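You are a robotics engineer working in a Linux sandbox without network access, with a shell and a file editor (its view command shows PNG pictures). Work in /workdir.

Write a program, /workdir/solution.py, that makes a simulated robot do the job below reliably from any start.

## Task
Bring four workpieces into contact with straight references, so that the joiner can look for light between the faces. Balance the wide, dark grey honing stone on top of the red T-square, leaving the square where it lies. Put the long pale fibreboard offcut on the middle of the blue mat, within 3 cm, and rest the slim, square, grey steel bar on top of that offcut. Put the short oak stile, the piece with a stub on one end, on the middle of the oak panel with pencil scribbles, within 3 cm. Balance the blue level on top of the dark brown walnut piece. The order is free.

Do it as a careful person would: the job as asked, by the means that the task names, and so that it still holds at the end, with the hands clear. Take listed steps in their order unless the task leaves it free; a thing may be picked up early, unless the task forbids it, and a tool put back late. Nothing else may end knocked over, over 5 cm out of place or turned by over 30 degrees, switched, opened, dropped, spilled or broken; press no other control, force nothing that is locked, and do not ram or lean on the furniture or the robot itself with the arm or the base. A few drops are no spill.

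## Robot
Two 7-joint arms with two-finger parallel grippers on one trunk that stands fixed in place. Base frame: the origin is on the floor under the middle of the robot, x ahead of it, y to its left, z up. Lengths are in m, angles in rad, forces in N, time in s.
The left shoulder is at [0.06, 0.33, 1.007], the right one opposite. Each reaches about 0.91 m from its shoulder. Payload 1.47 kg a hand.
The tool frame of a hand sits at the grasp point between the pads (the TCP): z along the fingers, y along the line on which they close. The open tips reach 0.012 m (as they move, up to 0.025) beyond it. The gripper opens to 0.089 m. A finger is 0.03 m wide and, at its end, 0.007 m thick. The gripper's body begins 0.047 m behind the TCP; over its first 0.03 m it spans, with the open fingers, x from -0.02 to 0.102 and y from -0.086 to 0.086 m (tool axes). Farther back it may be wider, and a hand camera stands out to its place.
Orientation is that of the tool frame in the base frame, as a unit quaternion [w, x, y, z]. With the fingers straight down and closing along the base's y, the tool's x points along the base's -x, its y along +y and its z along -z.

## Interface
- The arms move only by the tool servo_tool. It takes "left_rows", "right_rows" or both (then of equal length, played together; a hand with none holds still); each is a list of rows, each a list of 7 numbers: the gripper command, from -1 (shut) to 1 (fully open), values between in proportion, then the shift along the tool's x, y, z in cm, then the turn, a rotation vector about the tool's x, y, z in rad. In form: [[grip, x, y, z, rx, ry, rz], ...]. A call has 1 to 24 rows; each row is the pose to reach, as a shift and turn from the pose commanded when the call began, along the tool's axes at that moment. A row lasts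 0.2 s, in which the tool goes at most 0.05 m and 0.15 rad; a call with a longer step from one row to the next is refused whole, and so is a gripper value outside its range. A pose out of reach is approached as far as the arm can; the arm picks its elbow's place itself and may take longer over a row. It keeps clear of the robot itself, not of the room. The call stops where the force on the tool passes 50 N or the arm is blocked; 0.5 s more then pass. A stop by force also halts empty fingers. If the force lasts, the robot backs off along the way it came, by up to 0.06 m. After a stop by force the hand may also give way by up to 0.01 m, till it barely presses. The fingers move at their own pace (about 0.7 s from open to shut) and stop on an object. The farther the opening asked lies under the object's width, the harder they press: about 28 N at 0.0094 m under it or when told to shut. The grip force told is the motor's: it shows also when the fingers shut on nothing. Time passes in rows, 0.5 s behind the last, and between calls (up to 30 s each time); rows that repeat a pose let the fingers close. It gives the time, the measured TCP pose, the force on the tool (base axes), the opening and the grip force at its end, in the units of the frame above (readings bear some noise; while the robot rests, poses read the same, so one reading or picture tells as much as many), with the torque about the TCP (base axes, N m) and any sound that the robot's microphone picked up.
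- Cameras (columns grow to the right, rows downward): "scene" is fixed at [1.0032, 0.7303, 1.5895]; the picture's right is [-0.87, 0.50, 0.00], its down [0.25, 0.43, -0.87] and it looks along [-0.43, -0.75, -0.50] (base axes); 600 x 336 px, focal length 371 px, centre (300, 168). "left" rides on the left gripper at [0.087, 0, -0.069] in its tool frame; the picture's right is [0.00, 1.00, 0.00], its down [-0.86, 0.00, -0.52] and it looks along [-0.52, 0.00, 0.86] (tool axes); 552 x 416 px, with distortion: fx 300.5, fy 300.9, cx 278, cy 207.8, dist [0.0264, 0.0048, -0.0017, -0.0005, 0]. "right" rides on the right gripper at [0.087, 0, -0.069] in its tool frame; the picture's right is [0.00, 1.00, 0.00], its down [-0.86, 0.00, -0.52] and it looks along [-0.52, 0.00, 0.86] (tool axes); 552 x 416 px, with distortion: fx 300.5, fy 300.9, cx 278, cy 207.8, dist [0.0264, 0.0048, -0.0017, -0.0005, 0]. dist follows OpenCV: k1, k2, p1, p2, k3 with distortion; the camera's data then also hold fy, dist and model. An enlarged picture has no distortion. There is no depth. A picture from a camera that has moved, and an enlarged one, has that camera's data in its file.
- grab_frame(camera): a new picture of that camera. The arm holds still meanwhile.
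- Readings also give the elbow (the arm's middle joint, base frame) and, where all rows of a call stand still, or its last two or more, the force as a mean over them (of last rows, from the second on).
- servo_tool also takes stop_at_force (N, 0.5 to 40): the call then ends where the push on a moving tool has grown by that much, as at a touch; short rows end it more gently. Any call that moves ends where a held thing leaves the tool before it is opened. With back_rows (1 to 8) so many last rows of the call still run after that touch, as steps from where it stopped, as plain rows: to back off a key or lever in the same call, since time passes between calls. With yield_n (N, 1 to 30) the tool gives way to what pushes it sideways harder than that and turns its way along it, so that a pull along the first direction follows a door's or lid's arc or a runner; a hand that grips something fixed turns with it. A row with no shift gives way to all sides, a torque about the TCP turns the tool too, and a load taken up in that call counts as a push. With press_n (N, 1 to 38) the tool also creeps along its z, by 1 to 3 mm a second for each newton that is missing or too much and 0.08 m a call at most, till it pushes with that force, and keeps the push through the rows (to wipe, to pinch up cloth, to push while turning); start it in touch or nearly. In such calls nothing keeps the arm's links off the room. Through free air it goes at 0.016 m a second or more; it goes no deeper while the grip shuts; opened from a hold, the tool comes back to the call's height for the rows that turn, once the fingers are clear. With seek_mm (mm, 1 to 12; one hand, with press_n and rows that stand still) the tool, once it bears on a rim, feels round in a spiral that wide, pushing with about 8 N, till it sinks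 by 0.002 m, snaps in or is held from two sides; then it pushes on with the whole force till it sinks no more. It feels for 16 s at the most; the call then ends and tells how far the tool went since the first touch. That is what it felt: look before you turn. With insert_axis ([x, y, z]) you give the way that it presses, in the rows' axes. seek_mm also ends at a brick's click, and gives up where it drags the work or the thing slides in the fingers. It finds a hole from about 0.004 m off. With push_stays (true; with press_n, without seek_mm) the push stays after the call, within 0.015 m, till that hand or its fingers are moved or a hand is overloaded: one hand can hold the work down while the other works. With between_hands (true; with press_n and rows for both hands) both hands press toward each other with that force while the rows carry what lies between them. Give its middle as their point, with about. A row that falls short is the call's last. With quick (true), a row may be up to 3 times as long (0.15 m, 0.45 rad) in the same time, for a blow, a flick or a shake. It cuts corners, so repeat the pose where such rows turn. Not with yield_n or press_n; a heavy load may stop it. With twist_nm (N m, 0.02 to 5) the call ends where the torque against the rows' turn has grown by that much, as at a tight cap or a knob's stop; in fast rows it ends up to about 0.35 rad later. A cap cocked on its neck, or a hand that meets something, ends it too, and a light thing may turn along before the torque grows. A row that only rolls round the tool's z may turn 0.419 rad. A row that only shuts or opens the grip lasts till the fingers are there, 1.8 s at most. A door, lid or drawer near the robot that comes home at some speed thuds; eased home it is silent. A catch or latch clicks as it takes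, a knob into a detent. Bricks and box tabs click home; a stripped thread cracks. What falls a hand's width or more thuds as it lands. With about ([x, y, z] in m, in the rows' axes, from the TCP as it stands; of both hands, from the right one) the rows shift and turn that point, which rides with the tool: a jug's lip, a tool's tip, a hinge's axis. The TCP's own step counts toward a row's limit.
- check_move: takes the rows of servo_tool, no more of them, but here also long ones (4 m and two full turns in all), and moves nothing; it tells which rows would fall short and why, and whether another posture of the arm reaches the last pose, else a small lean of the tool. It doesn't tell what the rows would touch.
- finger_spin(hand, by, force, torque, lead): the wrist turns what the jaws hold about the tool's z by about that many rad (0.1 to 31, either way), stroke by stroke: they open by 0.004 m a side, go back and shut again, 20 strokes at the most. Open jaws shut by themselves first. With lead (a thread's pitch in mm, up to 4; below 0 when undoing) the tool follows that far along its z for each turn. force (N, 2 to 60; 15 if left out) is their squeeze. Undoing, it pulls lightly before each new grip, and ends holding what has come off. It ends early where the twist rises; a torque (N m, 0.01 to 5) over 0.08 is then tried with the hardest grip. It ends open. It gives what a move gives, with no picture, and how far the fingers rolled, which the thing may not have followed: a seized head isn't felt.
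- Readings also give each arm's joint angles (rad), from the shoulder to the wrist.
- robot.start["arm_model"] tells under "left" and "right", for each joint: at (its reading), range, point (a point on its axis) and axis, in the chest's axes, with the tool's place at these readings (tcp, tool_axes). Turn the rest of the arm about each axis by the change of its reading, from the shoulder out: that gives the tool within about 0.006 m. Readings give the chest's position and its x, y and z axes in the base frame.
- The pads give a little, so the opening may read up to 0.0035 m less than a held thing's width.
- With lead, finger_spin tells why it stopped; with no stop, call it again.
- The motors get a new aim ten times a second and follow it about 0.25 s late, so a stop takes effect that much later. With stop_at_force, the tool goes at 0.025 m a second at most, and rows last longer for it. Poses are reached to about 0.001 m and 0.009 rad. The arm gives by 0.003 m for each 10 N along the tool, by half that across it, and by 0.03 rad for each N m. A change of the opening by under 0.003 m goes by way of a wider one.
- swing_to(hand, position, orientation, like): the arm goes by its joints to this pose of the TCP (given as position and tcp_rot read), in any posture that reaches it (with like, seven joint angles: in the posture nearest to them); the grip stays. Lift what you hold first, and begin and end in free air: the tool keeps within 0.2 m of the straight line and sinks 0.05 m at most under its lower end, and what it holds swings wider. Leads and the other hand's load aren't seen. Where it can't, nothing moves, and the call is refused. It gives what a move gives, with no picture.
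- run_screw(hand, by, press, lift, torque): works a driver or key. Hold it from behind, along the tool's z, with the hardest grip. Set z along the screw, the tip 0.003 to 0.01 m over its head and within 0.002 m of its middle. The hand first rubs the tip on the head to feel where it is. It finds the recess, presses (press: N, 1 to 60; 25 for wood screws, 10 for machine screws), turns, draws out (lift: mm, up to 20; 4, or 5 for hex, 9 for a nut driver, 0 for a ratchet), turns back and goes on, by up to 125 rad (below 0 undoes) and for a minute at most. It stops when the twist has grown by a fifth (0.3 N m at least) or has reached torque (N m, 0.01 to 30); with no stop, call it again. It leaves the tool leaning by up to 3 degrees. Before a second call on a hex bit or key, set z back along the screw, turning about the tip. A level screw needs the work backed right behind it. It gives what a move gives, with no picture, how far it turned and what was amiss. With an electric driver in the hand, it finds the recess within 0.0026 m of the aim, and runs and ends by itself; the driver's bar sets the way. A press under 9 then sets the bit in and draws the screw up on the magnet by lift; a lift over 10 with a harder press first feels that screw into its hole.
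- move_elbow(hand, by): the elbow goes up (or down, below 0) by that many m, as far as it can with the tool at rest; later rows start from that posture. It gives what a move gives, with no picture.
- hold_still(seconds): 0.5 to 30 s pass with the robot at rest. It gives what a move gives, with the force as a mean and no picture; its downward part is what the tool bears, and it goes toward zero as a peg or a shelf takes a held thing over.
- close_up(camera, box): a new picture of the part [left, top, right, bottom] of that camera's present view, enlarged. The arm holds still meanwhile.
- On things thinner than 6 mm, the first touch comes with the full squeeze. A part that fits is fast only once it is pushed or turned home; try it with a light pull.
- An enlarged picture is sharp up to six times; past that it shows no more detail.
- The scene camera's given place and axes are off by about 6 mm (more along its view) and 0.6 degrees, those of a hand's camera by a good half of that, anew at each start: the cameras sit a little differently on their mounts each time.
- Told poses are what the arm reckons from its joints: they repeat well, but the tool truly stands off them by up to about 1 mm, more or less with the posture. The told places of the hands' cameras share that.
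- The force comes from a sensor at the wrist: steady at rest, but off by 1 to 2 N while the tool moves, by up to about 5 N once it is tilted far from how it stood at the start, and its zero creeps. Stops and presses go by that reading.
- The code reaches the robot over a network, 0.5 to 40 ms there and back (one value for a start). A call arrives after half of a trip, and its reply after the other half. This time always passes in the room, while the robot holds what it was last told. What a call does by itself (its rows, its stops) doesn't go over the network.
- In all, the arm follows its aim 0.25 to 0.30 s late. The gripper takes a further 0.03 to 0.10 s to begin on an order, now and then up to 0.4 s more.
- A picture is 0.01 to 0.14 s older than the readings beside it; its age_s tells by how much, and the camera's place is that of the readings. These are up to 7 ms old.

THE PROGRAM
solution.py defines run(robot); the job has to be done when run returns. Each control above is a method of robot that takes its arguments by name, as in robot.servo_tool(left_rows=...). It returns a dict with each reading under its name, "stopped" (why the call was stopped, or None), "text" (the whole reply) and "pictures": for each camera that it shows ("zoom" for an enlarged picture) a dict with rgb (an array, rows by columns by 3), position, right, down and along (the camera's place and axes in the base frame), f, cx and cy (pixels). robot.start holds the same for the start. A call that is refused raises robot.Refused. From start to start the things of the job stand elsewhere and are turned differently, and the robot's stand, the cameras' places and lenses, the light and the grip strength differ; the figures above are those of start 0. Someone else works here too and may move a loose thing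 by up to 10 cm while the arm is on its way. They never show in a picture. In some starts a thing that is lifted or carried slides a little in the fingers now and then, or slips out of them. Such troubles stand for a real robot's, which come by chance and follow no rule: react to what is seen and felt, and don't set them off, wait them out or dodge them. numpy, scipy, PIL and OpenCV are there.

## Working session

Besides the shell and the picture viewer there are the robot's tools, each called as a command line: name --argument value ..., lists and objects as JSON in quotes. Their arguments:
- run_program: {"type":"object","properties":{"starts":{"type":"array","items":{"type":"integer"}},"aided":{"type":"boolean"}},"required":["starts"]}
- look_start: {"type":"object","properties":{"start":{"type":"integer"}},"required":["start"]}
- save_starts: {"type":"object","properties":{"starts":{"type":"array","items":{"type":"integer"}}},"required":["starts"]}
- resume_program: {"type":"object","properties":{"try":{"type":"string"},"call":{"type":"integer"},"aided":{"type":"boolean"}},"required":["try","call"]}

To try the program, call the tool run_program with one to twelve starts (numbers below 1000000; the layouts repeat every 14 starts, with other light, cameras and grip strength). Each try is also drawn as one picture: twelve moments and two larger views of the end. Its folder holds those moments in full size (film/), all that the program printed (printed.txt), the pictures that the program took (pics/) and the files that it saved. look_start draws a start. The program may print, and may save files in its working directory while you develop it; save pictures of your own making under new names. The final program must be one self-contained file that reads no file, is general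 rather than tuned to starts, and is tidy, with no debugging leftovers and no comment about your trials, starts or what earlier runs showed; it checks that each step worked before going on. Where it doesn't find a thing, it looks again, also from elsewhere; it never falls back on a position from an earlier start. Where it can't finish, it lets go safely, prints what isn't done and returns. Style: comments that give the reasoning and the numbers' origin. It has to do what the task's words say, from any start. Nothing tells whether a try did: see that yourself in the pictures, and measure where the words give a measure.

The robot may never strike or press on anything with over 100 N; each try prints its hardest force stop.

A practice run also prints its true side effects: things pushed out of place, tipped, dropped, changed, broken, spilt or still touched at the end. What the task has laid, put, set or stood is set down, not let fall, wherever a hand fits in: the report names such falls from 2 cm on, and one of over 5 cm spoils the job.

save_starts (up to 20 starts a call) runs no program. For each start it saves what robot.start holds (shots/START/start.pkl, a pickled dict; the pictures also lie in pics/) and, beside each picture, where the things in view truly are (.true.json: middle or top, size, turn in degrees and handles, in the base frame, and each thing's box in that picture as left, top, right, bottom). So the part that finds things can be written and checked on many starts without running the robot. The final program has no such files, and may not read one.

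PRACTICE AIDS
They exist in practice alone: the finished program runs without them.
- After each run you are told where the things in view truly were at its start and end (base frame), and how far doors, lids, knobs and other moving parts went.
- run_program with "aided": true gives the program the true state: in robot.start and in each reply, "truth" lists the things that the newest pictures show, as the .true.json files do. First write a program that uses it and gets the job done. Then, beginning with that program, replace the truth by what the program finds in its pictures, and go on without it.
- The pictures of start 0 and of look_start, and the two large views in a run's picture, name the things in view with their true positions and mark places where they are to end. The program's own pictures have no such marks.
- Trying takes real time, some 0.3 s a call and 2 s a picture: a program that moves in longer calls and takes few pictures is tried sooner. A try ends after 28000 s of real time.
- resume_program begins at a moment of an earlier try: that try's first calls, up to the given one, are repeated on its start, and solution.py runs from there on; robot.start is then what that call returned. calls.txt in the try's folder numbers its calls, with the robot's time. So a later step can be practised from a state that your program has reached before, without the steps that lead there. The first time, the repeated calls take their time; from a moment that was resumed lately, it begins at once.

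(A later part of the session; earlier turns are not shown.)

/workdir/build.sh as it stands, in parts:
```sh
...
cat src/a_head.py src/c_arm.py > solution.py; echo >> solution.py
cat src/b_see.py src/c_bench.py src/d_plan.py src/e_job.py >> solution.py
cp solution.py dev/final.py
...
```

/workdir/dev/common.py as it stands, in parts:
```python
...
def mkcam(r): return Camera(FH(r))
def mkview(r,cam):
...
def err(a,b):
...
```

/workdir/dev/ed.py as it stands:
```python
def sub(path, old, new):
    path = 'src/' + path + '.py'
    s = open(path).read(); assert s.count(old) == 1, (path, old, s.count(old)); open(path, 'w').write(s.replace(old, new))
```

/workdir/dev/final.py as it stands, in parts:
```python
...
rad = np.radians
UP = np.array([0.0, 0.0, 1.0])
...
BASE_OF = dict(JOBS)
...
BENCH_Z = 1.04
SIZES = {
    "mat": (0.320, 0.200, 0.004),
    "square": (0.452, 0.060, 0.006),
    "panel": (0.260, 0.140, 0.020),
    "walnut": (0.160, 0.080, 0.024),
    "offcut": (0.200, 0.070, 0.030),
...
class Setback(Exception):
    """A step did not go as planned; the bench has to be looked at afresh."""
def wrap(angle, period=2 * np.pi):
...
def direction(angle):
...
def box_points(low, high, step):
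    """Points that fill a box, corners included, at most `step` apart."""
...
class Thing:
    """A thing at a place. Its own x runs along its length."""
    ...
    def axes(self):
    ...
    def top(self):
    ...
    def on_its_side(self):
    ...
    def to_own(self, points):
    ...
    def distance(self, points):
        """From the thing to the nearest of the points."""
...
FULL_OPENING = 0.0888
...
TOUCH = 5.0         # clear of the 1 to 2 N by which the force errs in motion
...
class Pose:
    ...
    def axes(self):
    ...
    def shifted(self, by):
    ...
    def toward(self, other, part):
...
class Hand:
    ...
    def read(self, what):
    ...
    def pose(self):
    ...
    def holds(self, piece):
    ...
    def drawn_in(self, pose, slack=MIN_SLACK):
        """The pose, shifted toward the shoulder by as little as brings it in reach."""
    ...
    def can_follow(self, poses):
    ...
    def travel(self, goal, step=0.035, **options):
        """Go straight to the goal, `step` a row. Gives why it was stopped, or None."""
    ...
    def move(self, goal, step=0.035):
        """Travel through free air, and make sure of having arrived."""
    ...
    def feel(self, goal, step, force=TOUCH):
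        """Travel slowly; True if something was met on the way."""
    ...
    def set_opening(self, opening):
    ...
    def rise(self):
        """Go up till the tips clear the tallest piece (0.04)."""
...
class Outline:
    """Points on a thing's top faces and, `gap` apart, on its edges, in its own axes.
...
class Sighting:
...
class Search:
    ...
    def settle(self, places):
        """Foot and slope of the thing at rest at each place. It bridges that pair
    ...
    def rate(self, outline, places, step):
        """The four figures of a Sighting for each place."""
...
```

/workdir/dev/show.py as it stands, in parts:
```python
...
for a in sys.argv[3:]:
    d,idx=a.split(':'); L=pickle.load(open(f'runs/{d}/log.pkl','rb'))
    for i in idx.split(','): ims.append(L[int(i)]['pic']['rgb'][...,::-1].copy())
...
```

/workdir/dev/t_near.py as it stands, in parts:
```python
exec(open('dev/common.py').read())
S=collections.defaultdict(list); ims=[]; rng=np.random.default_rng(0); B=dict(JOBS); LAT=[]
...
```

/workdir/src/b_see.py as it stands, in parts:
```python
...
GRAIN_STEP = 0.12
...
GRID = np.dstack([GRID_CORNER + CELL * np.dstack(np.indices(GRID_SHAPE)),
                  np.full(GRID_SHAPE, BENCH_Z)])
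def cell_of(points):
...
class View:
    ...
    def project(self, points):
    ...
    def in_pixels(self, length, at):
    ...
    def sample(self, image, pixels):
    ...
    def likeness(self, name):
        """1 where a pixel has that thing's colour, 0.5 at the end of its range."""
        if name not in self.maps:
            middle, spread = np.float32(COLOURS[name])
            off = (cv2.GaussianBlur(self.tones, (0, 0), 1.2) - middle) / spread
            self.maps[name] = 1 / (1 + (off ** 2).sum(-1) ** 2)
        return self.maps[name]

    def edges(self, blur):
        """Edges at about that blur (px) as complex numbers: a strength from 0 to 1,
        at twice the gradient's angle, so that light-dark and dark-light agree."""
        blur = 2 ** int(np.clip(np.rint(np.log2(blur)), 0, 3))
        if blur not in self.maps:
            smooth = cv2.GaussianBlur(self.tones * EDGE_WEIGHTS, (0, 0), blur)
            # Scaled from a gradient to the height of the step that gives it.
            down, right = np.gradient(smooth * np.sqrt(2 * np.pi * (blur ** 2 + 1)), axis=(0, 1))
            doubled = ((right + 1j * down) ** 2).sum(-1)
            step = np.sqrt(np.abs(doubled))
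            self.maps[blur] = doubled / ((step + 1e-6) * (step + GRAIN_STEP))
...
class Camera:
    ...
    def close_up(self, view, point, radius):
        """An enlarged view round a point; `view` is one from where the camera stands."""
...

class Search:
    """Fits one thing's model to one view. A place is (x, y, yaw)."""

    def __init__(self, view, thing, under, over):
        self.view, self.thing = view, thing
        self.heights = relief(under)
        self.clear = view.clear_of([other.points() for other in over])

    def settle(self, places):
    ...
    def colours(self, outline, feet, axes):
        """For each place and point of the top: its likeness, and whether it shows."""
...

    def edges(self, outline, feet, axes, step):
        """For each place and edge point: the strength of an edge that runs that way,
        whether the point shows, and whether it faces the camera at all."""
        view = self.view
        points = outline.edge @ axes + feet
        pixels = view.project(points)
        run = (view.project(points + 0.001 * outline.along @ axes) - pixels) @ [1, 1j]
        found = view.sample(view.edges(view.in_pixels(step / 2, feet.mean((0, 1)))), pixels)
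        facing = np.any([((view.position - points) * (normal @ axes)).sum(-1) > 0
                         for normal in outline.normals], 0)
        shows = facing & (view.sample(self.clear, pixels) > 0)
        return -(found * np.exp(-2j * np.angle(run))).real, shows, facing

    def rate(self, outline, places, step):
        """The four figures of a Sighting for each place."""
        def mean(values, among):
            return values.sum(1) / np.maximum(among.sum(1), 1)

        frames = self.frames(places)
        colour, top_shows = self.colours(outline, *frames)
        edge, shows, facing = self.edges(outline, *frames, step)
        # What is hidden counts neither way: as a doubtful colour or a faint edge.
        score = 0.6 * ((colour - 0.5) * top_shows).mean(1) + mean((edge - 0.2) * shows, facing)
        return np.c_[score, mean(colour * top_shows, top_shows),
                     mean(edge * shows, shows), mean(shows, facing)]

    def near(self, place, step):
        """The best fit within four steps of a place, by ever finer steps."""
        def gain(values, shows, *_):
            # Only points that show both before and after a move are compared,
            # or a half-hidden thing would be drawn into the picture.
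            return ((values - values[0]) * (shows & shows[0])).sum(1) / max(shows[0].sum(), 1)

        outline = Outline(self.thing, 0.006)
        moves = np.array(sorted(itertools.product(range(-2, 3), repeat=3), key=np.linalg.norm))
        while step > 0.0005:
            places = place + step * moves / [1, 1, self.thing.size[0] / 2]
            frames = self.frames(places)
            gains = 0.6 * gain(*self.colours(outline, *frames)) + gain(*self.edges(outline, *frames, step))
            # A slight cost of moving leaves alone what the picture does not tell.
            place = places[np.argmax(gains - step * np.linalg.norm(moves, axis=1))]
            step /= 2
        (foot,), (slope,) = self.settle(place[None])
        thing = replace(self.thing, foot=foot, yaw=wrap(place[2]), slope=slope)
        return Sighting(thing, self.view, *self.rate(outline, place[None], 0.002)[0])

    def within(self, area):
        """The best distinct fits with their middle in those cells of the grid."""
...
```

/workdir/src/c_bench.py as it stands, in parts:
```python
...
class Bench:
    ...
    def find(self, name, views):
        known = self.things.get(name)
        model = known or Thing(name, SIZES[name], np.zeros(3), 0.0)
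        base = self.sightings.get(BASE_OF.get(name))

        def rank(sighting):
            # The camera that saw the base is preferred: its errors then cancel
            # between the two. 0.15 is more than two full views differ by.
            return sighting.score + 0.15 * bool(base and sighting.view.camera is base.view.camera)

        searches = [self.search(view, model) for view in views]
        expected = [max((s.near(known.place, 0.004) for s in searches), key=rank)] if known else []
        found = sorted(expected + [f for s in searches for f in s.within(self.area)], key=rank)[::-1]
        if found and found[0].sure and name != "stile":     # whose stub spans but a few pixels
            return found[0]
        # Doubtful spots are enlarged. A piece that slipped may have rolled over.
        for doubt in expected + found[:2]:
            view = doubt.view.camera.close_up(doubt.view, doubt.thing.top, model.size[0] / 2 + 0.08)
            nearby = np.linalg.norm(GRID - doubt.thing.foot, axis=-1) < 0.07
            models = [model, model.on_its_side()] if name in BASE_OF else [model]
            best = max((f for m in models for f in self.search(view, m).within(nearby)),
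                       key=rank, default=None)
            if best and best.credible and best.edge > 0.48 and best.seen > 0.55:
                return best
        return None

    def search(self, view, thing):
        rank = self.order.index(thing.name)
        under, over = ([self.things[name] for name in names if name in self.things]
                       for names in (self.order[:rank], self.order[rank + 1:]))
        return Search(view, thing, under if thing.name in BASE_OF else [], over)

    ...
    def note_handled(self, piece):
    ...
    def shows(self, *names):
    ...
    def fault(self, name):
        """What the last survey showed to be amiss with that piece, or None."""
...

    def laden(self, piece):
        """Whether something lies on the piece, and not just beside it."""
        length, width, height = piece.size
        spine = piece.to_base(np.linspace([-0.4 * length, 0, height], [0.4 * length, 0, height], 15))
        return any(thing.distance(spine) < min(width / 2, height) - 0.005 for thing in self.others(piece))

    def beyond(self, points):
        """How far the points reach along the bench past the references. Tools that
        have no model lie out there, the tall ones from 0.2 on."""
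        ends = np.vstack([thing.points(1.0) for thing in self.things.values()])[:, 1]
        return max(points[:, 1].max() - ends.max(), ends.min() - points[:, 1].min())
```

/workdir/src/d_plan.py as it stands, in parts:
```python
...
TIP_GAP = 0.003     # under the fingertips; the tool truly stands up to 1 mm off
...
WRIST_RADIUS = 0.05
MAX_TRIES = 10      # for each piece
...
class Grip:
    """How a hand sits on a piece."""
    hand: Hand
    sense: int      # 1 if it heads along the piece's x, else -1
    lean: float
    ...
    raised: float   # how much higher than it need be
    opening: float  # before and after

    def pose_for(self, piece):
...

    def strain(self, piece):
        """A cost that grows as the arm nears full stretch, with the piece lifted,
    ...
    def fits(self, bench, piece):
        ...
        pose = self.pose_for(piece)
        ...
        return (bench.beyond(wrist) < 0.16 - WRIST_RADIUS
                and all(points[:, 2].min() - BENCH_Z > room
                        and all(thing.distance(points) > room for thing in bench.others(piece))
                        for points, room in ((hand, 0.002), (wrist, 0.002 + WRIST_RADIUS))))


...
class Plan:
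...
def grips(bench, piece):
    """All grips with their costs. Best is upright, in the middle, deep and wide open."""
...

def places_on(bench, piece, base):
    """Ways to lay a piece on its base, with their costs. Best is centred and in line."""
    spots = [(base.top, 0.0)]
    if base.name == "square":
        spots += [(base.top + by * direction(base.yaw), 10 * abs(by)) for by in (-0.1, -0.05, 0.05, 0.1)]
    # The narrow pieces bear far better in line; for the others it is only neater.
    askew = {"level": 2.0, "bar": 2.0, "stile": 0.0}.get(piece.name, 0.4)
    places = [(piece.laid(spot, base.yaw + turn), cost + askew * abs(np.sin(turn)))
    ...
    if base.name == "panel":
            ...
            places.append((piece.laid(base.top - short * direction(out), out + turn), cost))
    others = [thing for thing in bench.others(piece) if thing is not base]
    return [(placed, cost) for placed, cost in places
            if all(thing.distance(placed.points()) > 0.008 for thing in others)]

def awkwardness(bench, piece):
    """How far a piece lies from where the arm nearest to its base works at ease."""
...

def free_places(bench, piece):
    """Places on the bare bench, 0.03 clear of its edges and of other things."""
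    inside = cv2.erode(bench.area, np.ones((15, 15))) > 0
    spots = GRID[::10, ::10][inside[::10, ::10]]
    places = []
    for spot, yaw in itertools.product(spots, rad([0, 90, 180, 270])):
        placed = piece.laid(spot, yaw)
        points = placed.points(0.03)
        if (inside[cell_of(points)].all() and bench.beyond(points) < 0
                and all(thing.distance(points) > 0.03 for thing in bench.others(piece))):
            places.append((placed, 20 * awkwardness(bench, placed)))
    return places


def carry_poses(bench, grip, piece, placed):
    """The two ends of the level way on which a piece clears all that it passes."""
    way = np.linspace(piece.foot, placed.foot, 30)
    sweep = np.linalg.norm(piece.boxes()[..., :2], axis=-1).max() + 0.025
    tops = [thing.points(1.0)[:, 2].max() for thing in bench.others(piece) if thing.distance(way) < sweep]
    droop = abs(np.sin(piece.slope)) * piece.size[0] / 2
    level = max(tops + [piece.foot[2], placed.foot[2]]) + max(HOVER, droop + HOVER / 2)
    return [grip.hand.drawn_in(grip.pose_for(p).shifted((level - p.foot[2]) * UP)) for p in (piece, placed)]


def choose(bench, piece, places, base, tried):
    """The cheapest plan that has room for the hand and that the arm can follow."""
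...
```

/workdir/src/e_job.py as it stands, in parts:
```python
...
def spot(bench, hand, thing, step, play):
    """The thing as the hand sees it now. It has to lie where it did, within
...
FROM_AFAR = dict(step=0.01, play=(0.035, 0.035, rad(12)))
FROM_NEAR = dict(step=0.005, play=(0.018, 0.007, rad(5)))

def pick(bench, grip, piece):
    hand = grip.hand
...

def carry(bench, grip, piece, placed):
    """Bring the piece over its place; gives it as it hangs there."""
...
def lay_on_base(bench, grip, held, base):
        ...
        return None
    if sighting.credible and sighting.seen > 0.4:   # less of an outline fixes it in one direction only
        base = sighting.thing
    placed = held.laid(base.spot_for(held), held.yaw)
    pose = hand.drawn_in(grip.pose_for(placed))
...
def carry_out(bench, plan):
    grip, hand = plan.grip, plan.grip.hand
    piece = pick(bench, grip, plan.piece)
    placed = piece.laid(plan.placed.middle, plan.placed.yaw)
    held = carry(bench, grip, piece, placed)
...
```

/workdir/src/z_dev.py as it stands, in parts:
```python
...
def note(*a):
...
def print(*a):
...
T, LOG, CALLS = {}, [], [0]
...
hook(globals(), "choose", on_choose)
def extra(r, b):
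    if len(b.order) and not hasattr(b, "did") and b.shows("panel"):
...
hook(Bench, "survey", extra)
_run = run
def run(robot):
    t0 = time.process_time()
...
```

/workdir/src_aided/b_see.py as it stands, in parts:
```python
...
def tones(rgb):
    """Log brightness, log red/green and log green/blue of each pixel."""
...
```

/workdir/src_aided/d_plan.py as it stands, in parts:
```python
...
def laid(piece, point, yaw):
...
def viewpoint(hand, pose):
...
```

View /workdir/dev/m.png

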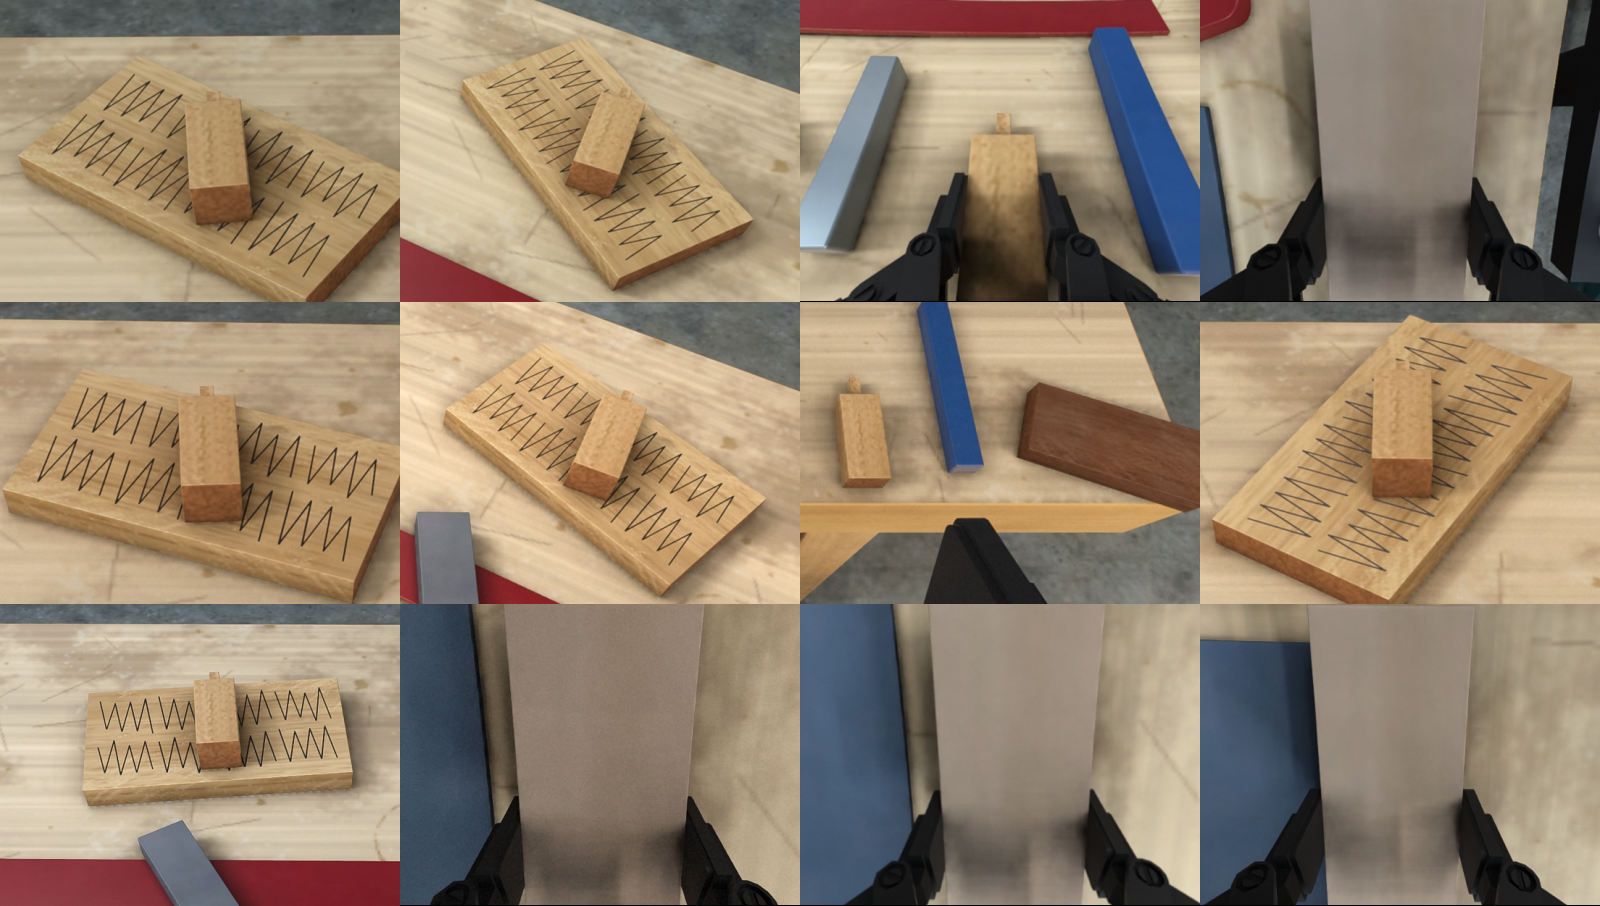

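```bash
cd /workdir && nproc && cp src/b_see.py dev/b_see_v1.py && python3 - <<'EOF'
exec(open('dev/ed.py').read())
sub('b_see', '''            self.maps[name] = 1 / (1 + (off ** 2).sum(-1) ** 2)
        return self.maps[name]
''', '''            self.maps[name] = 1 / (1 + (off ** 2).sum(-1) ** 2)
            if name == "stile":     # of the same oak as the panel, but bare
                self.maps[name] *= 1 - self.scribbled()
        return self.maps[name]

    def scribbled(self):
        """1 on and between thin dark lines. The panel's are up to 0.022 apart."""
        lines = cv2.morphologyEx(self.tones[..., 0], cv2.MORPH_BLACKHAT, np.ones((7, 7))) > 2.5 * GRAIN_STEP
        aimed_at = self.position + self.axes[2] * (BENCH_Z - self.position[2]) / self.axes[2, 2]
        gap = int(self.in_pixels(0.022, aimed_at)) | 1
        return cv2.morphologyEx(np.uint8(lines), cv2.MORPH_CLOSE,
                                cv2.getStructuringElement(cv2.MORPH_ELLIPSE, (gap, gap)))
''')
sub('b_see', '''    def edges(self, outline, feet, axes, step):
        """For each place and edge point: the strength of an edge that runs that way,
        whether the point shows, and whether it faces the camera at all."""
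        view = self.view
        points = outline.edge @ axes + feet
        pixels = view.project(points)
        run = (view.project(points + 0.001 * outline.along @ axes) - pixels) @ [1, 1j]
''', '''    def edges(self, outline, feet, axes, step, sliding=True):
        """For each place and edge point: the strength of an edge that runs that way,
        whether the point shows, and whether it faces the camera at all. Unless
        `sliding`, points leave where the first place has them only across their edge."""
        view = self.view
        points, along = outline.edge @ axes + feet, outline.along @ axes
        if not sliding:
            points = points - ((points - points[0]) * along).sum(-1, keepdims=True) * along
        pixels = view.project(points)
        run = (view.project(points + 0.001 * along) - pixels) @ [1, 1j]
''')
sub('b_see', '''            gains = 0.6 * gain(*self.colours(outline, *frames)) + gain(*self.edges(outline, *frames, step))
''', '''            colour, top_shows = self.colours(outline, *frames)
            gains = (gain(np.minimum(colour, 0.4), top_shows)
                     + gain(*self.edges(outline, *frames, step, sliding=False)))
''')
EOF
cat > dev/replay.py <<'EOF'
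import os,re
os.environ['OMP_NUM_THREADS']=os.environ['OPENBLAS_NUM_THREADS']='1'
exec(open('dev/common.py').read()); cv2.setNumThreads(1)
from multiprocessing import Pool
def load(d):
    L=pickle.load(open(d+'/log.pkl','rb')); cam={r['side']:mkcam(r) for r in L[:2]}
    for r in L: r['T']={n:Thing(n,SIZES[n],f,y) for n,(f,y) in r['truth'].items()}
    return L,cam
def search(v,T,n,held=None):
    names=list(SIZES); k=names.index(n)
    return Search(v,T[n],[T[m] for m in names[:k]] if k>3 else [],[T[held]] if held and held!=n else [])
EOF
cat > dev/t_stile.py <<'EOF'
exec(open('dev/replay.py').read())
def job(d):
    L,cam=load(d); out=[]
    for i,r in enumerate(L):
        if 'dist' in r['pic'] or i>70: continue
        v=mkview(r,cam[r['side']]); T=r['T']; t=T['stile']
        c=v.position+v.axes[2]*(BENCH_Z-v.position[2])/v.axes[2,2]
        area=(v.sample(v.clear,v.project(GRID))>0)&(GRID[...,0]>.45)&(GRID[...,0]<1.1)
        ss=search(v,T,'stile').within(area); inview=v.sample(v.clear,v.project(t.points(1))).all()
        tr=[s for s in ss if err(s.thing,t)[0]<25 and err(s.thing,t)[1]<8]; fl=[s for s in ss if err(s.thing,t)[0]>50]
        onp=t.foot[2]>1.05
        if inview: out.append((('true',onp),[tr[0].score,tr[0].colour,tr[0].edge,ss[0] is tr[0]] if tr else [0,0,0,0],d,i))
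        if fl: out.append((('false',0),[fl[0].score,fl[0].colour,fl[0].edge,0],d,i))
    return out
R=sum(Pool().map(job,sorted(glob.glob(sys.argv[1]))),[]); S=collections.defaultdict(list)
for k,v,d,i in R:
    S[k].append(v)
    if k[0]=='true' and (v[0]<.44 or not v[3]) or k[0]=='false' and v[0]>.33: print(k,np.array(v),d,i)
for k,v in S.items(): print(k,len(v),np.min(v,0),np.median(v,0),np.max(v,0))
EOF
cat > dev/t_sight.py <<'EOF'
exec(open('dev/replay.py').read())
def job(d):
    L,cam=load(d); out=[]; rng=np.random.default_rng(1); lines=open(d+'/out.txt').read().split('\n')
    for j,l in enumerate(lines):
        w=l.split()
        if l.startswith('PLAN'): ph=0; held=w[3]
        if not l.startswith('  sight'): continue
        ph+=1; i=int(w[2][1:]); n=w[1]; r=L[i]; v=mkview(r,cam[r['side']]); T=r['T']; t=T[n]
        if ph==2 and 'not where' in lines[j+1]: continue
        se=search(v,T,n,held)
        for _ in range(3):
            p=.003 if ph in(2,3) else .012; st={2:.005,3:.006}.get(ph,.01)
            start=t.place+rng.uniform(-1,1,3)*[p,p,2*p]; s=se.near(start,st)
            e=np.abs(t.to_own(s.thing.foot)[:2])*1000
            out.append(((ph,n),[*e,err(s.thing,t)[1],s.colour,s.edge,s.seen],d,i))
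        if ph==3:
            for sh in (-.06,-.03,.03,.06):
                s=se.near(t.place+sh*direction(t.yaw),.006); moved=abs(t.to_own(s.thing.foot)[0]-sh)
                out.append(((9,n+str(sh)),[moved>.015 or s.colour<.45],d,i))
    return out
R=sum(Pool().map(job,sorted(glob.glob(sys.argv[1]))),[]); S=collections.defaultdict(list); seen=set()
for k,v,d,i in R:
    S[k].append(v)
    if k[0]<9 and (max(v[:2])>(17 if k[0]==4 else 9) or v[2]>3.5) and (d,i) not in seen: print(k,np.array(v),d,i); seen.add((d,i))
for k,v in sorted(S.items()):
    if k[0]<9: print(k,len(v),np.max(v,0)[:3],np.min(v,0)[3:])
print({k[1]:float(np.mean(v).round(2)) for k,v in sorted(S.items()) if k[0]==9})
EOF
time python3 dev/t_stile.py 'runs/00[78]*'; time python3 dev/t_sight.py 'runs/00[78]*'
```

```text
2
('true', np.True_) [0.4  0.84 0.39 0.  ] runs/008_start25 33
('true', np.True_) [0.39 0.85 0.38 1.  ] runs/008_start30 24
('true', np.True_) [0.4  0.88 0.37 1.  ] runs/008_start30 48
('true', np.True_) [0.43 0.91 0.39 1.  ] runs/008_start30 49
('true', np.True_) [0.44 0.9  0.4  1.  ] runs/008_start30 54
('true', np.False_) 27 [0.6  0.89 0.55 1.  ] [0.65 0.92 0.6  1.  ] [0.73 0.97 0.65 1.  ]
('true', np.True_) 118 [0.39 0.84 0.37 0.  ] [0.54 0.92 0.5  1.  ] [0.65 0.96 0.59 1.  ]
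('false', 0) 110 [-0.1   0.43  0.05  0.  ] [0.08 0.72 0.16 0.  ] [0.24 0.87 0.42 0.  ]
(3, 'level') [12.14  1.46  0.1   0.89  0.64  0.24] runs/007_start0 14
(4, 'walnut') [45.29  2.6   0.06  0.79  0.31  0.34] runs/007_start0 15
(3, 'offcut') [12.09  4.7   0.53  0.96  0.33  0.29] runs/007_start5 36
(4, 'square') [20.81  2.26  0.09  0.85  0.93  0.28] runs/007_start7 27
(3, 'level') [15.83  0.27  0.41  1.    0.67  0.3 ] runs/008_start20 15
(2, 'level') [10.39  0.04  0.23  0.72  0.9   0.68] runs/008_start22 14
(3, 'level') [11.65  0.26  0.19  0.89  0.94  0.26] runs/008_start22 15
(4, 'offcut') [23.14  0.79  0.69  0.61  0.49  0.44] runs/008_start22 37
(3, 'offcut') [ 6.92 18.06  0.29  0.63  0.44  0.51] runs/008_start23 35
(4, 'mat') [9.24 0.09 6.38 0.86 0.52 0.19] runs/008_start23 36
(4, 'walnut') [46.36  1.63  1.85  0.78  0.15  0.29] runs/008_start24 16
(3, 'level') [12.4   0.49  2.33  0.92  0.7   0.29] runs/008_start25 15
(4, 'mat') [21.7   0.65  0.03  0.92  0.59  0.16] runs/008_start25 30
(3, 'level') [10.15  0.49  0.24  0.99  0.92  0.24] runs/008_start26 20
(4, 'walnut') [17.61  0.44  0.15  0.78  0.79  0.44] runs/008_start26 21
(3, 'offcut') [19.78  0.66  0.15  0.56  0.7   0.29] runs/008_start26 34
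(3, 'level') [11.17  0.01  0.84  0.85  0.93  0.25] runs/008_start27 15
(3, 'level') [12.52  1.66  0.21  0.88  0.64  0.24] runs/008_start29 27
(4, 'square') [17.12  2.51  0.28  0.88  0.91  0.25] runs/008_start29 40
(3, 'level') [9.57 0.01 0.96 0.94 0.9  0.26] runs/008_start29 51
(4, 'square') [17.58  1.26  0.26  0.91  0.95  0.26] runs/008_start30 59
(3, 'offcut') [10.84  0.74  0.23  0.59  0.51  0.24] runs/008_start30 77
(3, 'offcut') [20.07  0.89  0.35  0.61  0.52  0.27] runs/008_start30 95
(1, 'bar') [27.3   0.58  0.64  0.77  0.59  1.  ] runs/008_start30 129
(4, 'walnut') [19.9   0.53  0.4   0.81  0.59  0.51] runs/008_start31 19
(3, 'offcut') [9.28 0.09 0.15 0.71 0.65 0.29] runs/008_start31 38
(4, 'walnut') [20.9   1.95  0.15  0.73  0.77  0.46] runs/008_start32 16
(3, 'offcut') [18.66  1.3   0.33  0.8   0.36  0.29] runs/008_start32 37
(1, 'bar') 54 [27.3   3.89  0.78] [0.77 0.59 1.  ]
(1, 'level') 51 [7.23 1.92 0.65] [0.69 0.83 0.85]
(1, 'offcut') 60 [7.47 4.41 0.87] [0.86 0.36 1.  ]
(1, 'stile') 72 [6.18 2.06 1.15] [0.84 0.46 1.  ]
(1, 'stone') 45 [4.   2.24 0.66] [0.85 0.71 1.  ]
(2, 'bar') 48 [4.78 3.66 1.26] [0.76 0.86 0.55]
(2, 'level') 48 [10.39  1.85  0.96] [0.71 0.85 0.64]
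(2, 'offcut') 57 [5.99 4.53 1.04] [0.75 0.4  0.62]
(2, 'stile') 66 [4.71 1.6  1.04] [0.72 0.48 0.68]
(2, 'stone') 45 [3.79 1.76 0.9 ] [0.86 0.71 0.67]
(3, 'bar') 48 [5.43 3.85 2.28] [0.73 0.83 0.31]
(3, 'level') 48 [15.83  2.24  2.33] [0.85 0.32 0.24]
(3, 'offcut') 57 [20.07 18.39  3.06] [0.56 0.22 0.24]
(3, 'stile') 66 [7.03 3.68 2.58] [0.75 0.25 0.48]
(3, 'stone') 45 [3.51 3.21 2.56] [0.7  0.59 0.33]
(4, 'mat') 45 [21.7   7.08  6.38] [0.83 0.46 0.12]
(4, 'offcut') 45 [23.14  3.83  2.95] [0.61 0.49 0.24]
(4, 'panel') 45 [7.9  4.69 1.88] [0.7  0.55 0.48]
(4, 'square') 45 [22.64  5.07  0.6 ] [0.62 0.83 0.19]
(4, 'walnut') 48 [46.36  2.94  1.85] [0.64 0.15 0.29]
(5, 'panel') 6 [3.03 3.38 0.43] [0.89 0.72 0.83]
(6, 'stile') 6 [3.96 1.43 0.52] [0.86 0.6  1.  ]
{'bar-0.03': 0.38, 'bar-0.06': 0.94, 'bar0.03': 0.06, 'bar0.06': 0.62, 'level-0.03': 0.62, 'level-0.06': 0.75, 'level0.03': 0.0, 'level0.06': 0.0, 'offcut-0.03': 0.32, 'offcut-0.06': 0.21, 'offcut0.03': 0.0, 'offcut0.06': 0.26, 'stile-0.03': 0.05, 'stile-0.06': 0.23, 'stile0.03': 0.05, 'stile0.06': 1.0, 'stone-0.03': 0.4, 'stone-0.06': 0.6, 'stone0.03': 0.53, 'stone0.06': 0.47}
real	0m22.562s
user	0m41.599s
sys	0m0.611s

real	0m30.343s
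user	0m57.425s
sys	0m0.968s
```

```bash
cd /workdir && cat > dev/var.py <<'EOF'
import os
VAR=eval(os.environ.get('VAR','{}'))
def near(self, place, step):
        def gain(values, shows, hid):
            return (np.where(shows, values - values[0], np.minimum(hid - values[0], 0)) * shows[0]).sum(1) / max(shows[0].sum(), 1)
        outline = Outline(self.thing, 0.006)
        moves = np.array(sorted(itertools.product(range(-2, 3), repeat=3), key=np.linalg.norm))
        while step > 0.0005:
            places = place + step * moves / [1, 1, self.thing.size[0] / 2]
            frames = self.frames(places)
            colour, ts = self.colours(outline, *frames); e, sh, _ = self.edges(outline, *frames, step, sliding=VAR['slide'])
            gains = VAR['cw'] * gain(np.minimum(colour, VAR['clip']), ts, 1) + gain(np.maximum(e, VAR['rect']), sh, VAR['hid'])
            place = places[np.argmax(gains - VAR['cost'] * step * np.linalg.norm(moves, axis=1))]
            step /= 2
        (foot,), (slope,) = self.settle(place[None])
        thing = replace(self.thing, foot=foot, yaw=wrap(place[2]), slope=slope)
        return Sighting(thing, self.view, *self.rate(outline, place[None], 0.002)[0])
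if VAR: Search.near=near
EOF
echo "exec(open('dev/var.py').read())" >> dev/replay.py
cat >> dev/t_sight.py <<'EOF'
print('SUM',' '.join('%d%s:%.0f/%.0f/%.0f'%(k[0],k[1][:3],*np.max(v,0)[:3]) for k,v in sorted(S.items()) if k[0]<5 and (np.max(v,0)[:3]>[8,6,3.2]).any()),'detect6',np.mean([np.mean(v) for k,v in S.items() if k[0]==9 and '06' in k[1]]).round(2))
EOF
for v in "dict(slide=0,cw=1,clip=.4,rect=0,hid=.2,cost=1)" "dict(slide=0,cw=.6,clip=1,rect=0,hid=.2,cost=1)" "dict(slide=1,cw=.6,clip=1,rect=0,hid=1,cost=1)" "dict(slide=0,cw=1,clip=.5,rect=0,hid=.2,cost=2)" "dict(slide=0,cw=1,clip=.5,rect=-1,hid=.2,cost=2)" "dict(slide=1,cw=.6,clip=1,rect=-1,hid=1,cost=2.5)" "dict(slide=0,cw=.6,clip=.6,rect=0,hid=.2,cost=2.5)"; do echo $v; VAR=$v python3 dev/t_sight.py 'runs/00[78]*' | grep SUM; done
```

```text
dict(slide=0,cw=1,clip=.4,rect=0,hid=.2,cost=1)
SUM 1bar:27/4/2 1lev:15/2/1 2lev:9/2/1 3lev:14/2/2 3off:13/18/1 3sti:5/4/4 4mat:14/7/6 4off:12/4/2 4squ:38/5/1 4wal:17/3/5 detect6 0.47
dict(slide=0,cw=.6,clip=1,rect=0,hid=.2,cost=1)
SUM 1bar:30/4/2 1lev:32/2/2 2lev:13/2/1 3bar:5/6/3 3lev:22/2/2 3off:21/16/2 3sti:8/4/4 4mat:23/6/8 4off:10/4/2 4squ:48/5/1 4wal:25/4/6 detect6 0.44
dict(slide=1,cw=.6,clip=1,rect=0,hid=1,cost=1)
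SUM 1lev:31/2/1 2lev:13/2/1 3lev:25/3/2 3off:20/6/4 4mat:23/7/3 4off:47/8/4 4squ:48/6/2 4wal:25/4/6 detect6 0.61
dict(slide=0,cw=1,clip=.5,rect=0,hid=.2,cost=2)
SUM 1bar:32/4/2 1lev:15/2/1 2lev:9/2/1 3bar:5/6/4 3lev:14/2/1 3off:9/6/1 3sti:5/3/4 4mat:18/7/6 4off:12/3/2 4squ:28/5/1 4wal:22/3/5 detect6 0.43
dict(slide=0,cw=1,clip=.5,rect=-1,hid=.2,cost=2)
SUM 1bar:30/4/2 2lev:9/2/1 3bar:5/6/4 3lev:14/2/2 3off:15/7/3 3sti:7/4/5 4mat:17/8/6 4off:21/4/2 4squ:28/5/1 4wal:45/3/5 detect6 0.44
dict(slide=1,cw=.6,clip=1,rect=-1,hid=1,cost=2.5)
SUM 2lev:12/2/1 3lev:21/2/3 3off:18/6/2 3sti:7/6/5 4mat:23/7/2 4off:9/4/2 4squ:36/5/1 4wal:17/3/3 detect6 0.58
dict(slide=0,cw=.6,clip=.6,rect=0,hid=.2,cost=2.5)
SUM 2lev:9/2/1 3bar:5/4/3 3lev:14/2/2 3off:15/17/1 4mat:14/7/6 4off:12/4/2 4squ:30/5/1 4wal:22/3/5 detect6 0.4
```

```bash
cd /workdir && python3 - <<'EOF'
exec(open('dev/ed.py').read())
new=open('src/b_see.py').read(); old=open('dev/b_see_v1.py').read()
open('src/b_see.py','w').write(new[:new.index('class Search:')]+old[old.index('class Search:'):])
sub('b_see', "np.argmax(gains - step * np.linalg.norm(moves, axis=1))", "np.argmax(gains - 2.5 * step * np.linalg.norm(moves, axis=1))")
s=open('src/c_bench.py').read()
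a=s.index("        # Doubtful spots are enlarged."); b=s.index("    def search(self, view, thing):")
s=s[:a]+'''        # Doubtful spots are enlarged. A piece that slipped may have rolled over.
        for doubt in expected + found[:3]:
            view = doubt.view.camera.close_up(doubt.view, doubt.thing.top, model.size[0] / 2 + 0.08)
            nearby = np.linalg.norm(GRID - doubt.thing.foot, axis=-1) < 0.07
            fits = []
            for shape in [model, model.on_its_side()] if name in BASE_OF else [model]:
                search = self.search(view, shape)
                fits += [search.near(doubt.thing.place, 0.004)] + search.within(nearby)
            best = max(fits, key=rank)
            # Enlarged, the things score 0.39 or more and their look-alikes under 0.25.
            if best.credible and best.score > 0.33:
                return best
        return None

'''+s[b:]
open('src/c_bench.py','w').write(s)
sub('c_bench', '''    def laden(self, piece):''', '''    def room(self, piece, points):
        """From the points to the nearest thing other than that piece."""
        return min((thing.distance(points) for thing in self.others(piece)), default=np.inf)

    def laden(self, piece):''')
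sub('c_bench', "        return any(thing.distance(spine) < min(width / 2, height) - 0.005 for thing in self.others(piece))", "        return self.room(piece, spine) < min(width / 2, height) - 0.005")

sub('d_plan', '''                and all(points[:, 2].min() - BENCH_Z > room
                        and all(thing.distance(points) > room for thing in bench.others(piece))
                        for points, room in ((hand, 0.002), (wrist, 0.002 + WRIST_RADIUS))))
''', '''                and all(min(points[:, 2].min() - BENCH_Z, bench.room(piece, points)) > radius + 0.002
                        for points, radius in ((hand, 0.0), (wrist, WRIST_RADIUS))))
''')
sub('d_plan', "    opening: float  # before and after", "    opening: float  # before and after; 0 if the shut tips only press on the piece's top")
sub('d_plan', '''    spots = [(base.top, 0.0)]
    if base.name == "square":
        spots += [(base.top + by * direction(base.yaw), 10 * abs(by)) for by in (-0.1, -0.05, 0.05, 0.1)]
''', '''    spots = [(base.top, 0.0)]
    if base.name == "square":   # with the stock counted, its middle is 0.025 along the blade
        spots = [(base.top + (0.025 + by) * direction(base.yaw), 10 * abs(by))
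                 for by in np.linspace(-0.1, 0.1, 5)]
''')
sub('d_plan', '''    others = [thing for thing in bench.others(piece) if thing is not base]
''', '''    if base.name == "mat" and bench.shows("bar"):
        # The offcut should point so that the bar can be laid along it.
        bar = bench.things["bar"]
        easy = [grip for grip, cost in grips(bench, bar) if cost + grip.strain(bar) < 1.5]
        places = [(placed, cost + min([2.0] + [grip.strain(bar.laid(placed.top, placed.yaw + turn))
                                               for grip in easy for turn in (0, np.pi)]))
                  for placed, cost in places]
    others = [thing for thing in bench.others(piece) if thing is not base]
''')
sub('d_plan', '''def places_on(bench, piece, base):''', '''def presses(bench, piece):
    """The ways to put the shut fingertips on the middle of a piece's top."""
    for hand, sense, lean in itertools.product(bench.hands, (1, -1), rad(np.arange(0, 51, 10))):
        yield Grip(hand, sense, lean, 0.0, piece.size[2] - TIP_GAP, 0.0), lean ** 2


def places_on(bench, piece, base):''')
s=open('src/d_plan.py').read()
a=s.index("def free_places("); b=s.index("def carry_poses(")
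s=s[:a]+'''def free_places(bench, piece):
    """Places on the bare bench, 0.03 clear of other things; the handier the cheaper."""
    spots = GRID[::10, ::10][bench.area[::10, ::10] > 0]
    places = (piece.laid(spot, yaw) for spot, yaw in itertools.product(spots, rad([0, 90, 180, 270])))
    return [(placed, 20 * awkwardness(bench, placed)) for placed in places
            if bench.bears(placed) and bench.room(piece, placed.points()) > 0.03]


def shifted_places(bench, piece):
    """Places 0.04 off, to which a piece can slide and where it has more room."""
    def room(by):
        # Only what stands higher than its underside is in its way.
        points = replace(piece, foot=piece.foot + by).points()
        return min((thing.distance(points) for thing in bench.others(piece)
                    if thing.top[2] > piece.foot[2] + 0.002), default=np.inf)

    shifts = [0.04 * direction(piece.yaw + turn) for turn in rad(np.arange(0, 360, 45))]
    places = [(replace(piece, foot=piece.foot + by), -100 * room(by)) for by in shifts
              if room(0 * by) < room(by / 2) < room(by)]
    return [(placed, cost) for placed, cost in places if bench.bears(placed)]


'''+s[b:]
a=s.index("def choose(")
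s=s[:a]+'''def choose(bench, piece, ways, places, tried, base=None):
    """The cheapest plan that has room for the hand and that the arm can follow."""
    if bench.laden(piece):
        return None
    options = []
    for grip, cost in ways(bench, piece):
        # What did not serve before is rather done in another way.
        cost += 0.5 * sum((old.hand, old.lean) == (grip.hand, grip.lean) for old in tried[piece.name])
        cost += grip.strain(piece)
        if np.isfinite(cost) and grip.fits(bench, piece):
            for placed, extra in places:
                swing = abs(grip.pose_for(placed).heading - grip.pose_for(piece).heading)
                options.append((cost + extra + grip.strain(placed) + 0.2 * swing, grip, placed))
    roomy = ((grip, placed) for cost, grip, placed in sorted(options, key=lambda option: option[0])
             if np.isfinite(cost) and grip.fits(bench, placed))
    for grip, placed in itertools.islice(roomy, 100):
        hand, start = grip.hand, grip.pose_for(piece)
        lifted, arrived = carry_poses(bench, grip, piece, placed)
        if hand.can_follow([hand.pose.toward(hand.viewpoint(start), 0.5), hand.viewpoint(start), start,
                            *(lifted.toward(arrived, part) for part in np.linspace(0, 1, 5)),
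                            grip.pose_for(placed)]):
            return Plan(grip, piece, placed, base)
    return None


def next_plans(bench, tried):
    """Plans, or None where there is none, in the order in which they are wanted."""
    pieces = [bench.things[name] for name in BASE_OF if bench.shows(name) and len(tried[name]) < MAX_TRIES]
    amiss = [piece for piece in pieces if bench.fault(piece.name) and bench.shows(BASE_OF[piece.name])]
    due = [piece for piece in amiss if bench.things[BASE_OF[piece.name]] not in amiss]
    # A piece that gives trouble waits till the others have made room.
    due.sort(key=lambda piece: len(tried[piece.name]) // 3)
    for piece in due:
        base = bench.things[BASE_OF[piece.name]]
        yield choose(bench, piece, grips, places_on(bench, piece, base), tried, base)
    # What can't be done in one move: bring the piece at least 0.05 nearer to the arm
    # that reaches the base, or take away a piece that hems it in, or slide it free.
    for piece in due:
        nearer = [(placed, cost) for placed, cost in free_places(bench, piece)
                  if awkwardness(bench, placed) < awkwardness(bench, piece) - 0.05]
        yield choose(bench, piece, grips, nearer, tried)
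        for other in pieces:
            if other is not piece and other.name != BASE_OF[piece.name] and other.distance(piece.points()) < 0.028:
                yield choose(bench, other, grips, free_places(bench, other), tried)
        if bench.room(piece, piece.points()) < 0.028:
            yield choose(bench, piece, presses, shifted_places(bench, piece), tried)
'''
open('src/d_plan.py','w').write(s)
sub('c_bench', '''    def beyond(self, points):''', '''    def bears(self, piece):
        """Whether the piece would lie among the references, its middle 0.06 inside the edges."""
        around = piece.foot + box_points((-0.06, -0.06, 0.0), (0.06, 0.06, 0.0), 1.0)
        return self.area[cell_of(around)].all() and self.beyond(piece.points(1.0)) < 0.02

    def beyond(self, points):''')

s=open('src/e_job.py').read()
a=s.index("def pick("); b=s.index("def carry(")
s=s[:a]+'''def approach(bench, grip, piece):
    """Bring the fingertips 0.015 over a piece; gives the piece as seen from close by."""
    hand = grip.hand
    hand.move(hand.viewpoint(grip.pose_for(piece)))
    piece = spot(bench, hand, piece, **FROM_AFAR)
    hand.opening = grip.opening or FULL_OPENING     # shut fingers would hide the piece
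    hand.move(hand.drawn_in(replace(grip, raised=piece.size[2] + 0.012).pose_for(piece)))
    spot(bench, hand, piece, **FROM_NEAR)
    return piece


def pick(bench, grip, piece):
    hand = grip.hand
    if hand.feel(grip.pose_for(piece), 0.005):
        raise Setback("the fingers met something on the way down")
    hand.set_opening(0.0)
    if not hand.holds(piece):
        piece = piece.on_its_side()     # the fingers tell that better than a picture
    if not hand.holds(piece):
        raise Setback(f"the fingers did not shut on the {piece.name}")
    bench.note_handled(piece)
    return piece


def drag(bench, grip, piece, by):
    """Slide a piece under the shut fingertips, which hold better than the bench does."""
    hand = grip.hand
    hand.set_opening(0.0)
    if not hand.feel(grip.pose_for(piece).shifted(-0.008 * UP), 0.002):
        raise Setback(f"the fingers did not meet the {piece.name}")
    hand.travel(hand.drawn_in(hand.pose.shifted(by)), 0.003, press_n=2 * TOUCH)
    bench.note_handled(replace(piece, foot=piece.foot + by))
    hand.rise()


'''+s[b:]
open('src/e_job.py','w').write(s)
sub('e_job', '''    if sighting.credible and sighting.seen > 0.4:   # less of an outline fixes it in one direction only
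        base = sighting.thing
''', '''    if sighting.credible:
        # Under 0.4 of an outline fixes a thing poorly; the survey then keeps a say.
        base = replace(base, foot=base.foot + min(sighting.seen / 0.4, 1) * (sighting.thing.foot - base.foot))
''')
sub('e_job', '''    piece = pick(bench, grip, plan.piece)
''', '''    piece = approach(bench, grip, plan.piece)
    if not grip.opening:
        return drag(bench, grip, piece, plan.placed.foot - plan.piece.foot)
    piece = pick(bench, grip, piece)
''')
s=open('src/z_dev.py').read(); s=s[:s.index("def extra(")]+s[s.index("_run = run\n"):]; open('src/z_dev.py','w').write(s)
EOF
cat > src/z_drop.py <<'EOF'

# ---- dev: exercise the recovery by letting go of each piece once on the way
_carry, DROPPED = carry, set()
def carry(bench, grip, piece, placed):
    hand = grip.hand
    if piece.name in DROPPED: return _carry(bench, grip, piece, placed)
    DROPPED.add(piece.name)
    rng = np.random.default_rng(int(abs(piece.foot[0]) * 1e7))
    a, b = carry_poses(bench, grip, piece, placed)
    left = rng.uniform(0.025, 0.12); part = max(0.1, 1 - left / np.linalg.norm(a.point - b.point))
    hand.move(a, 0.015); hand.move(a.toward(b, part), 0.025)
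    hand.set_opening(grip.opening)
    raise Setback("DEV %.3f" % left)
def print(*a): note("PRINT", *a); "DEV" in a[0] or builtins.print(str(a[0])[:80])
EOF
./build.sh z_dev z_drop && python3 -c "import solution" && rm -rf __pycache__
```

```text
1205 solution.py
```

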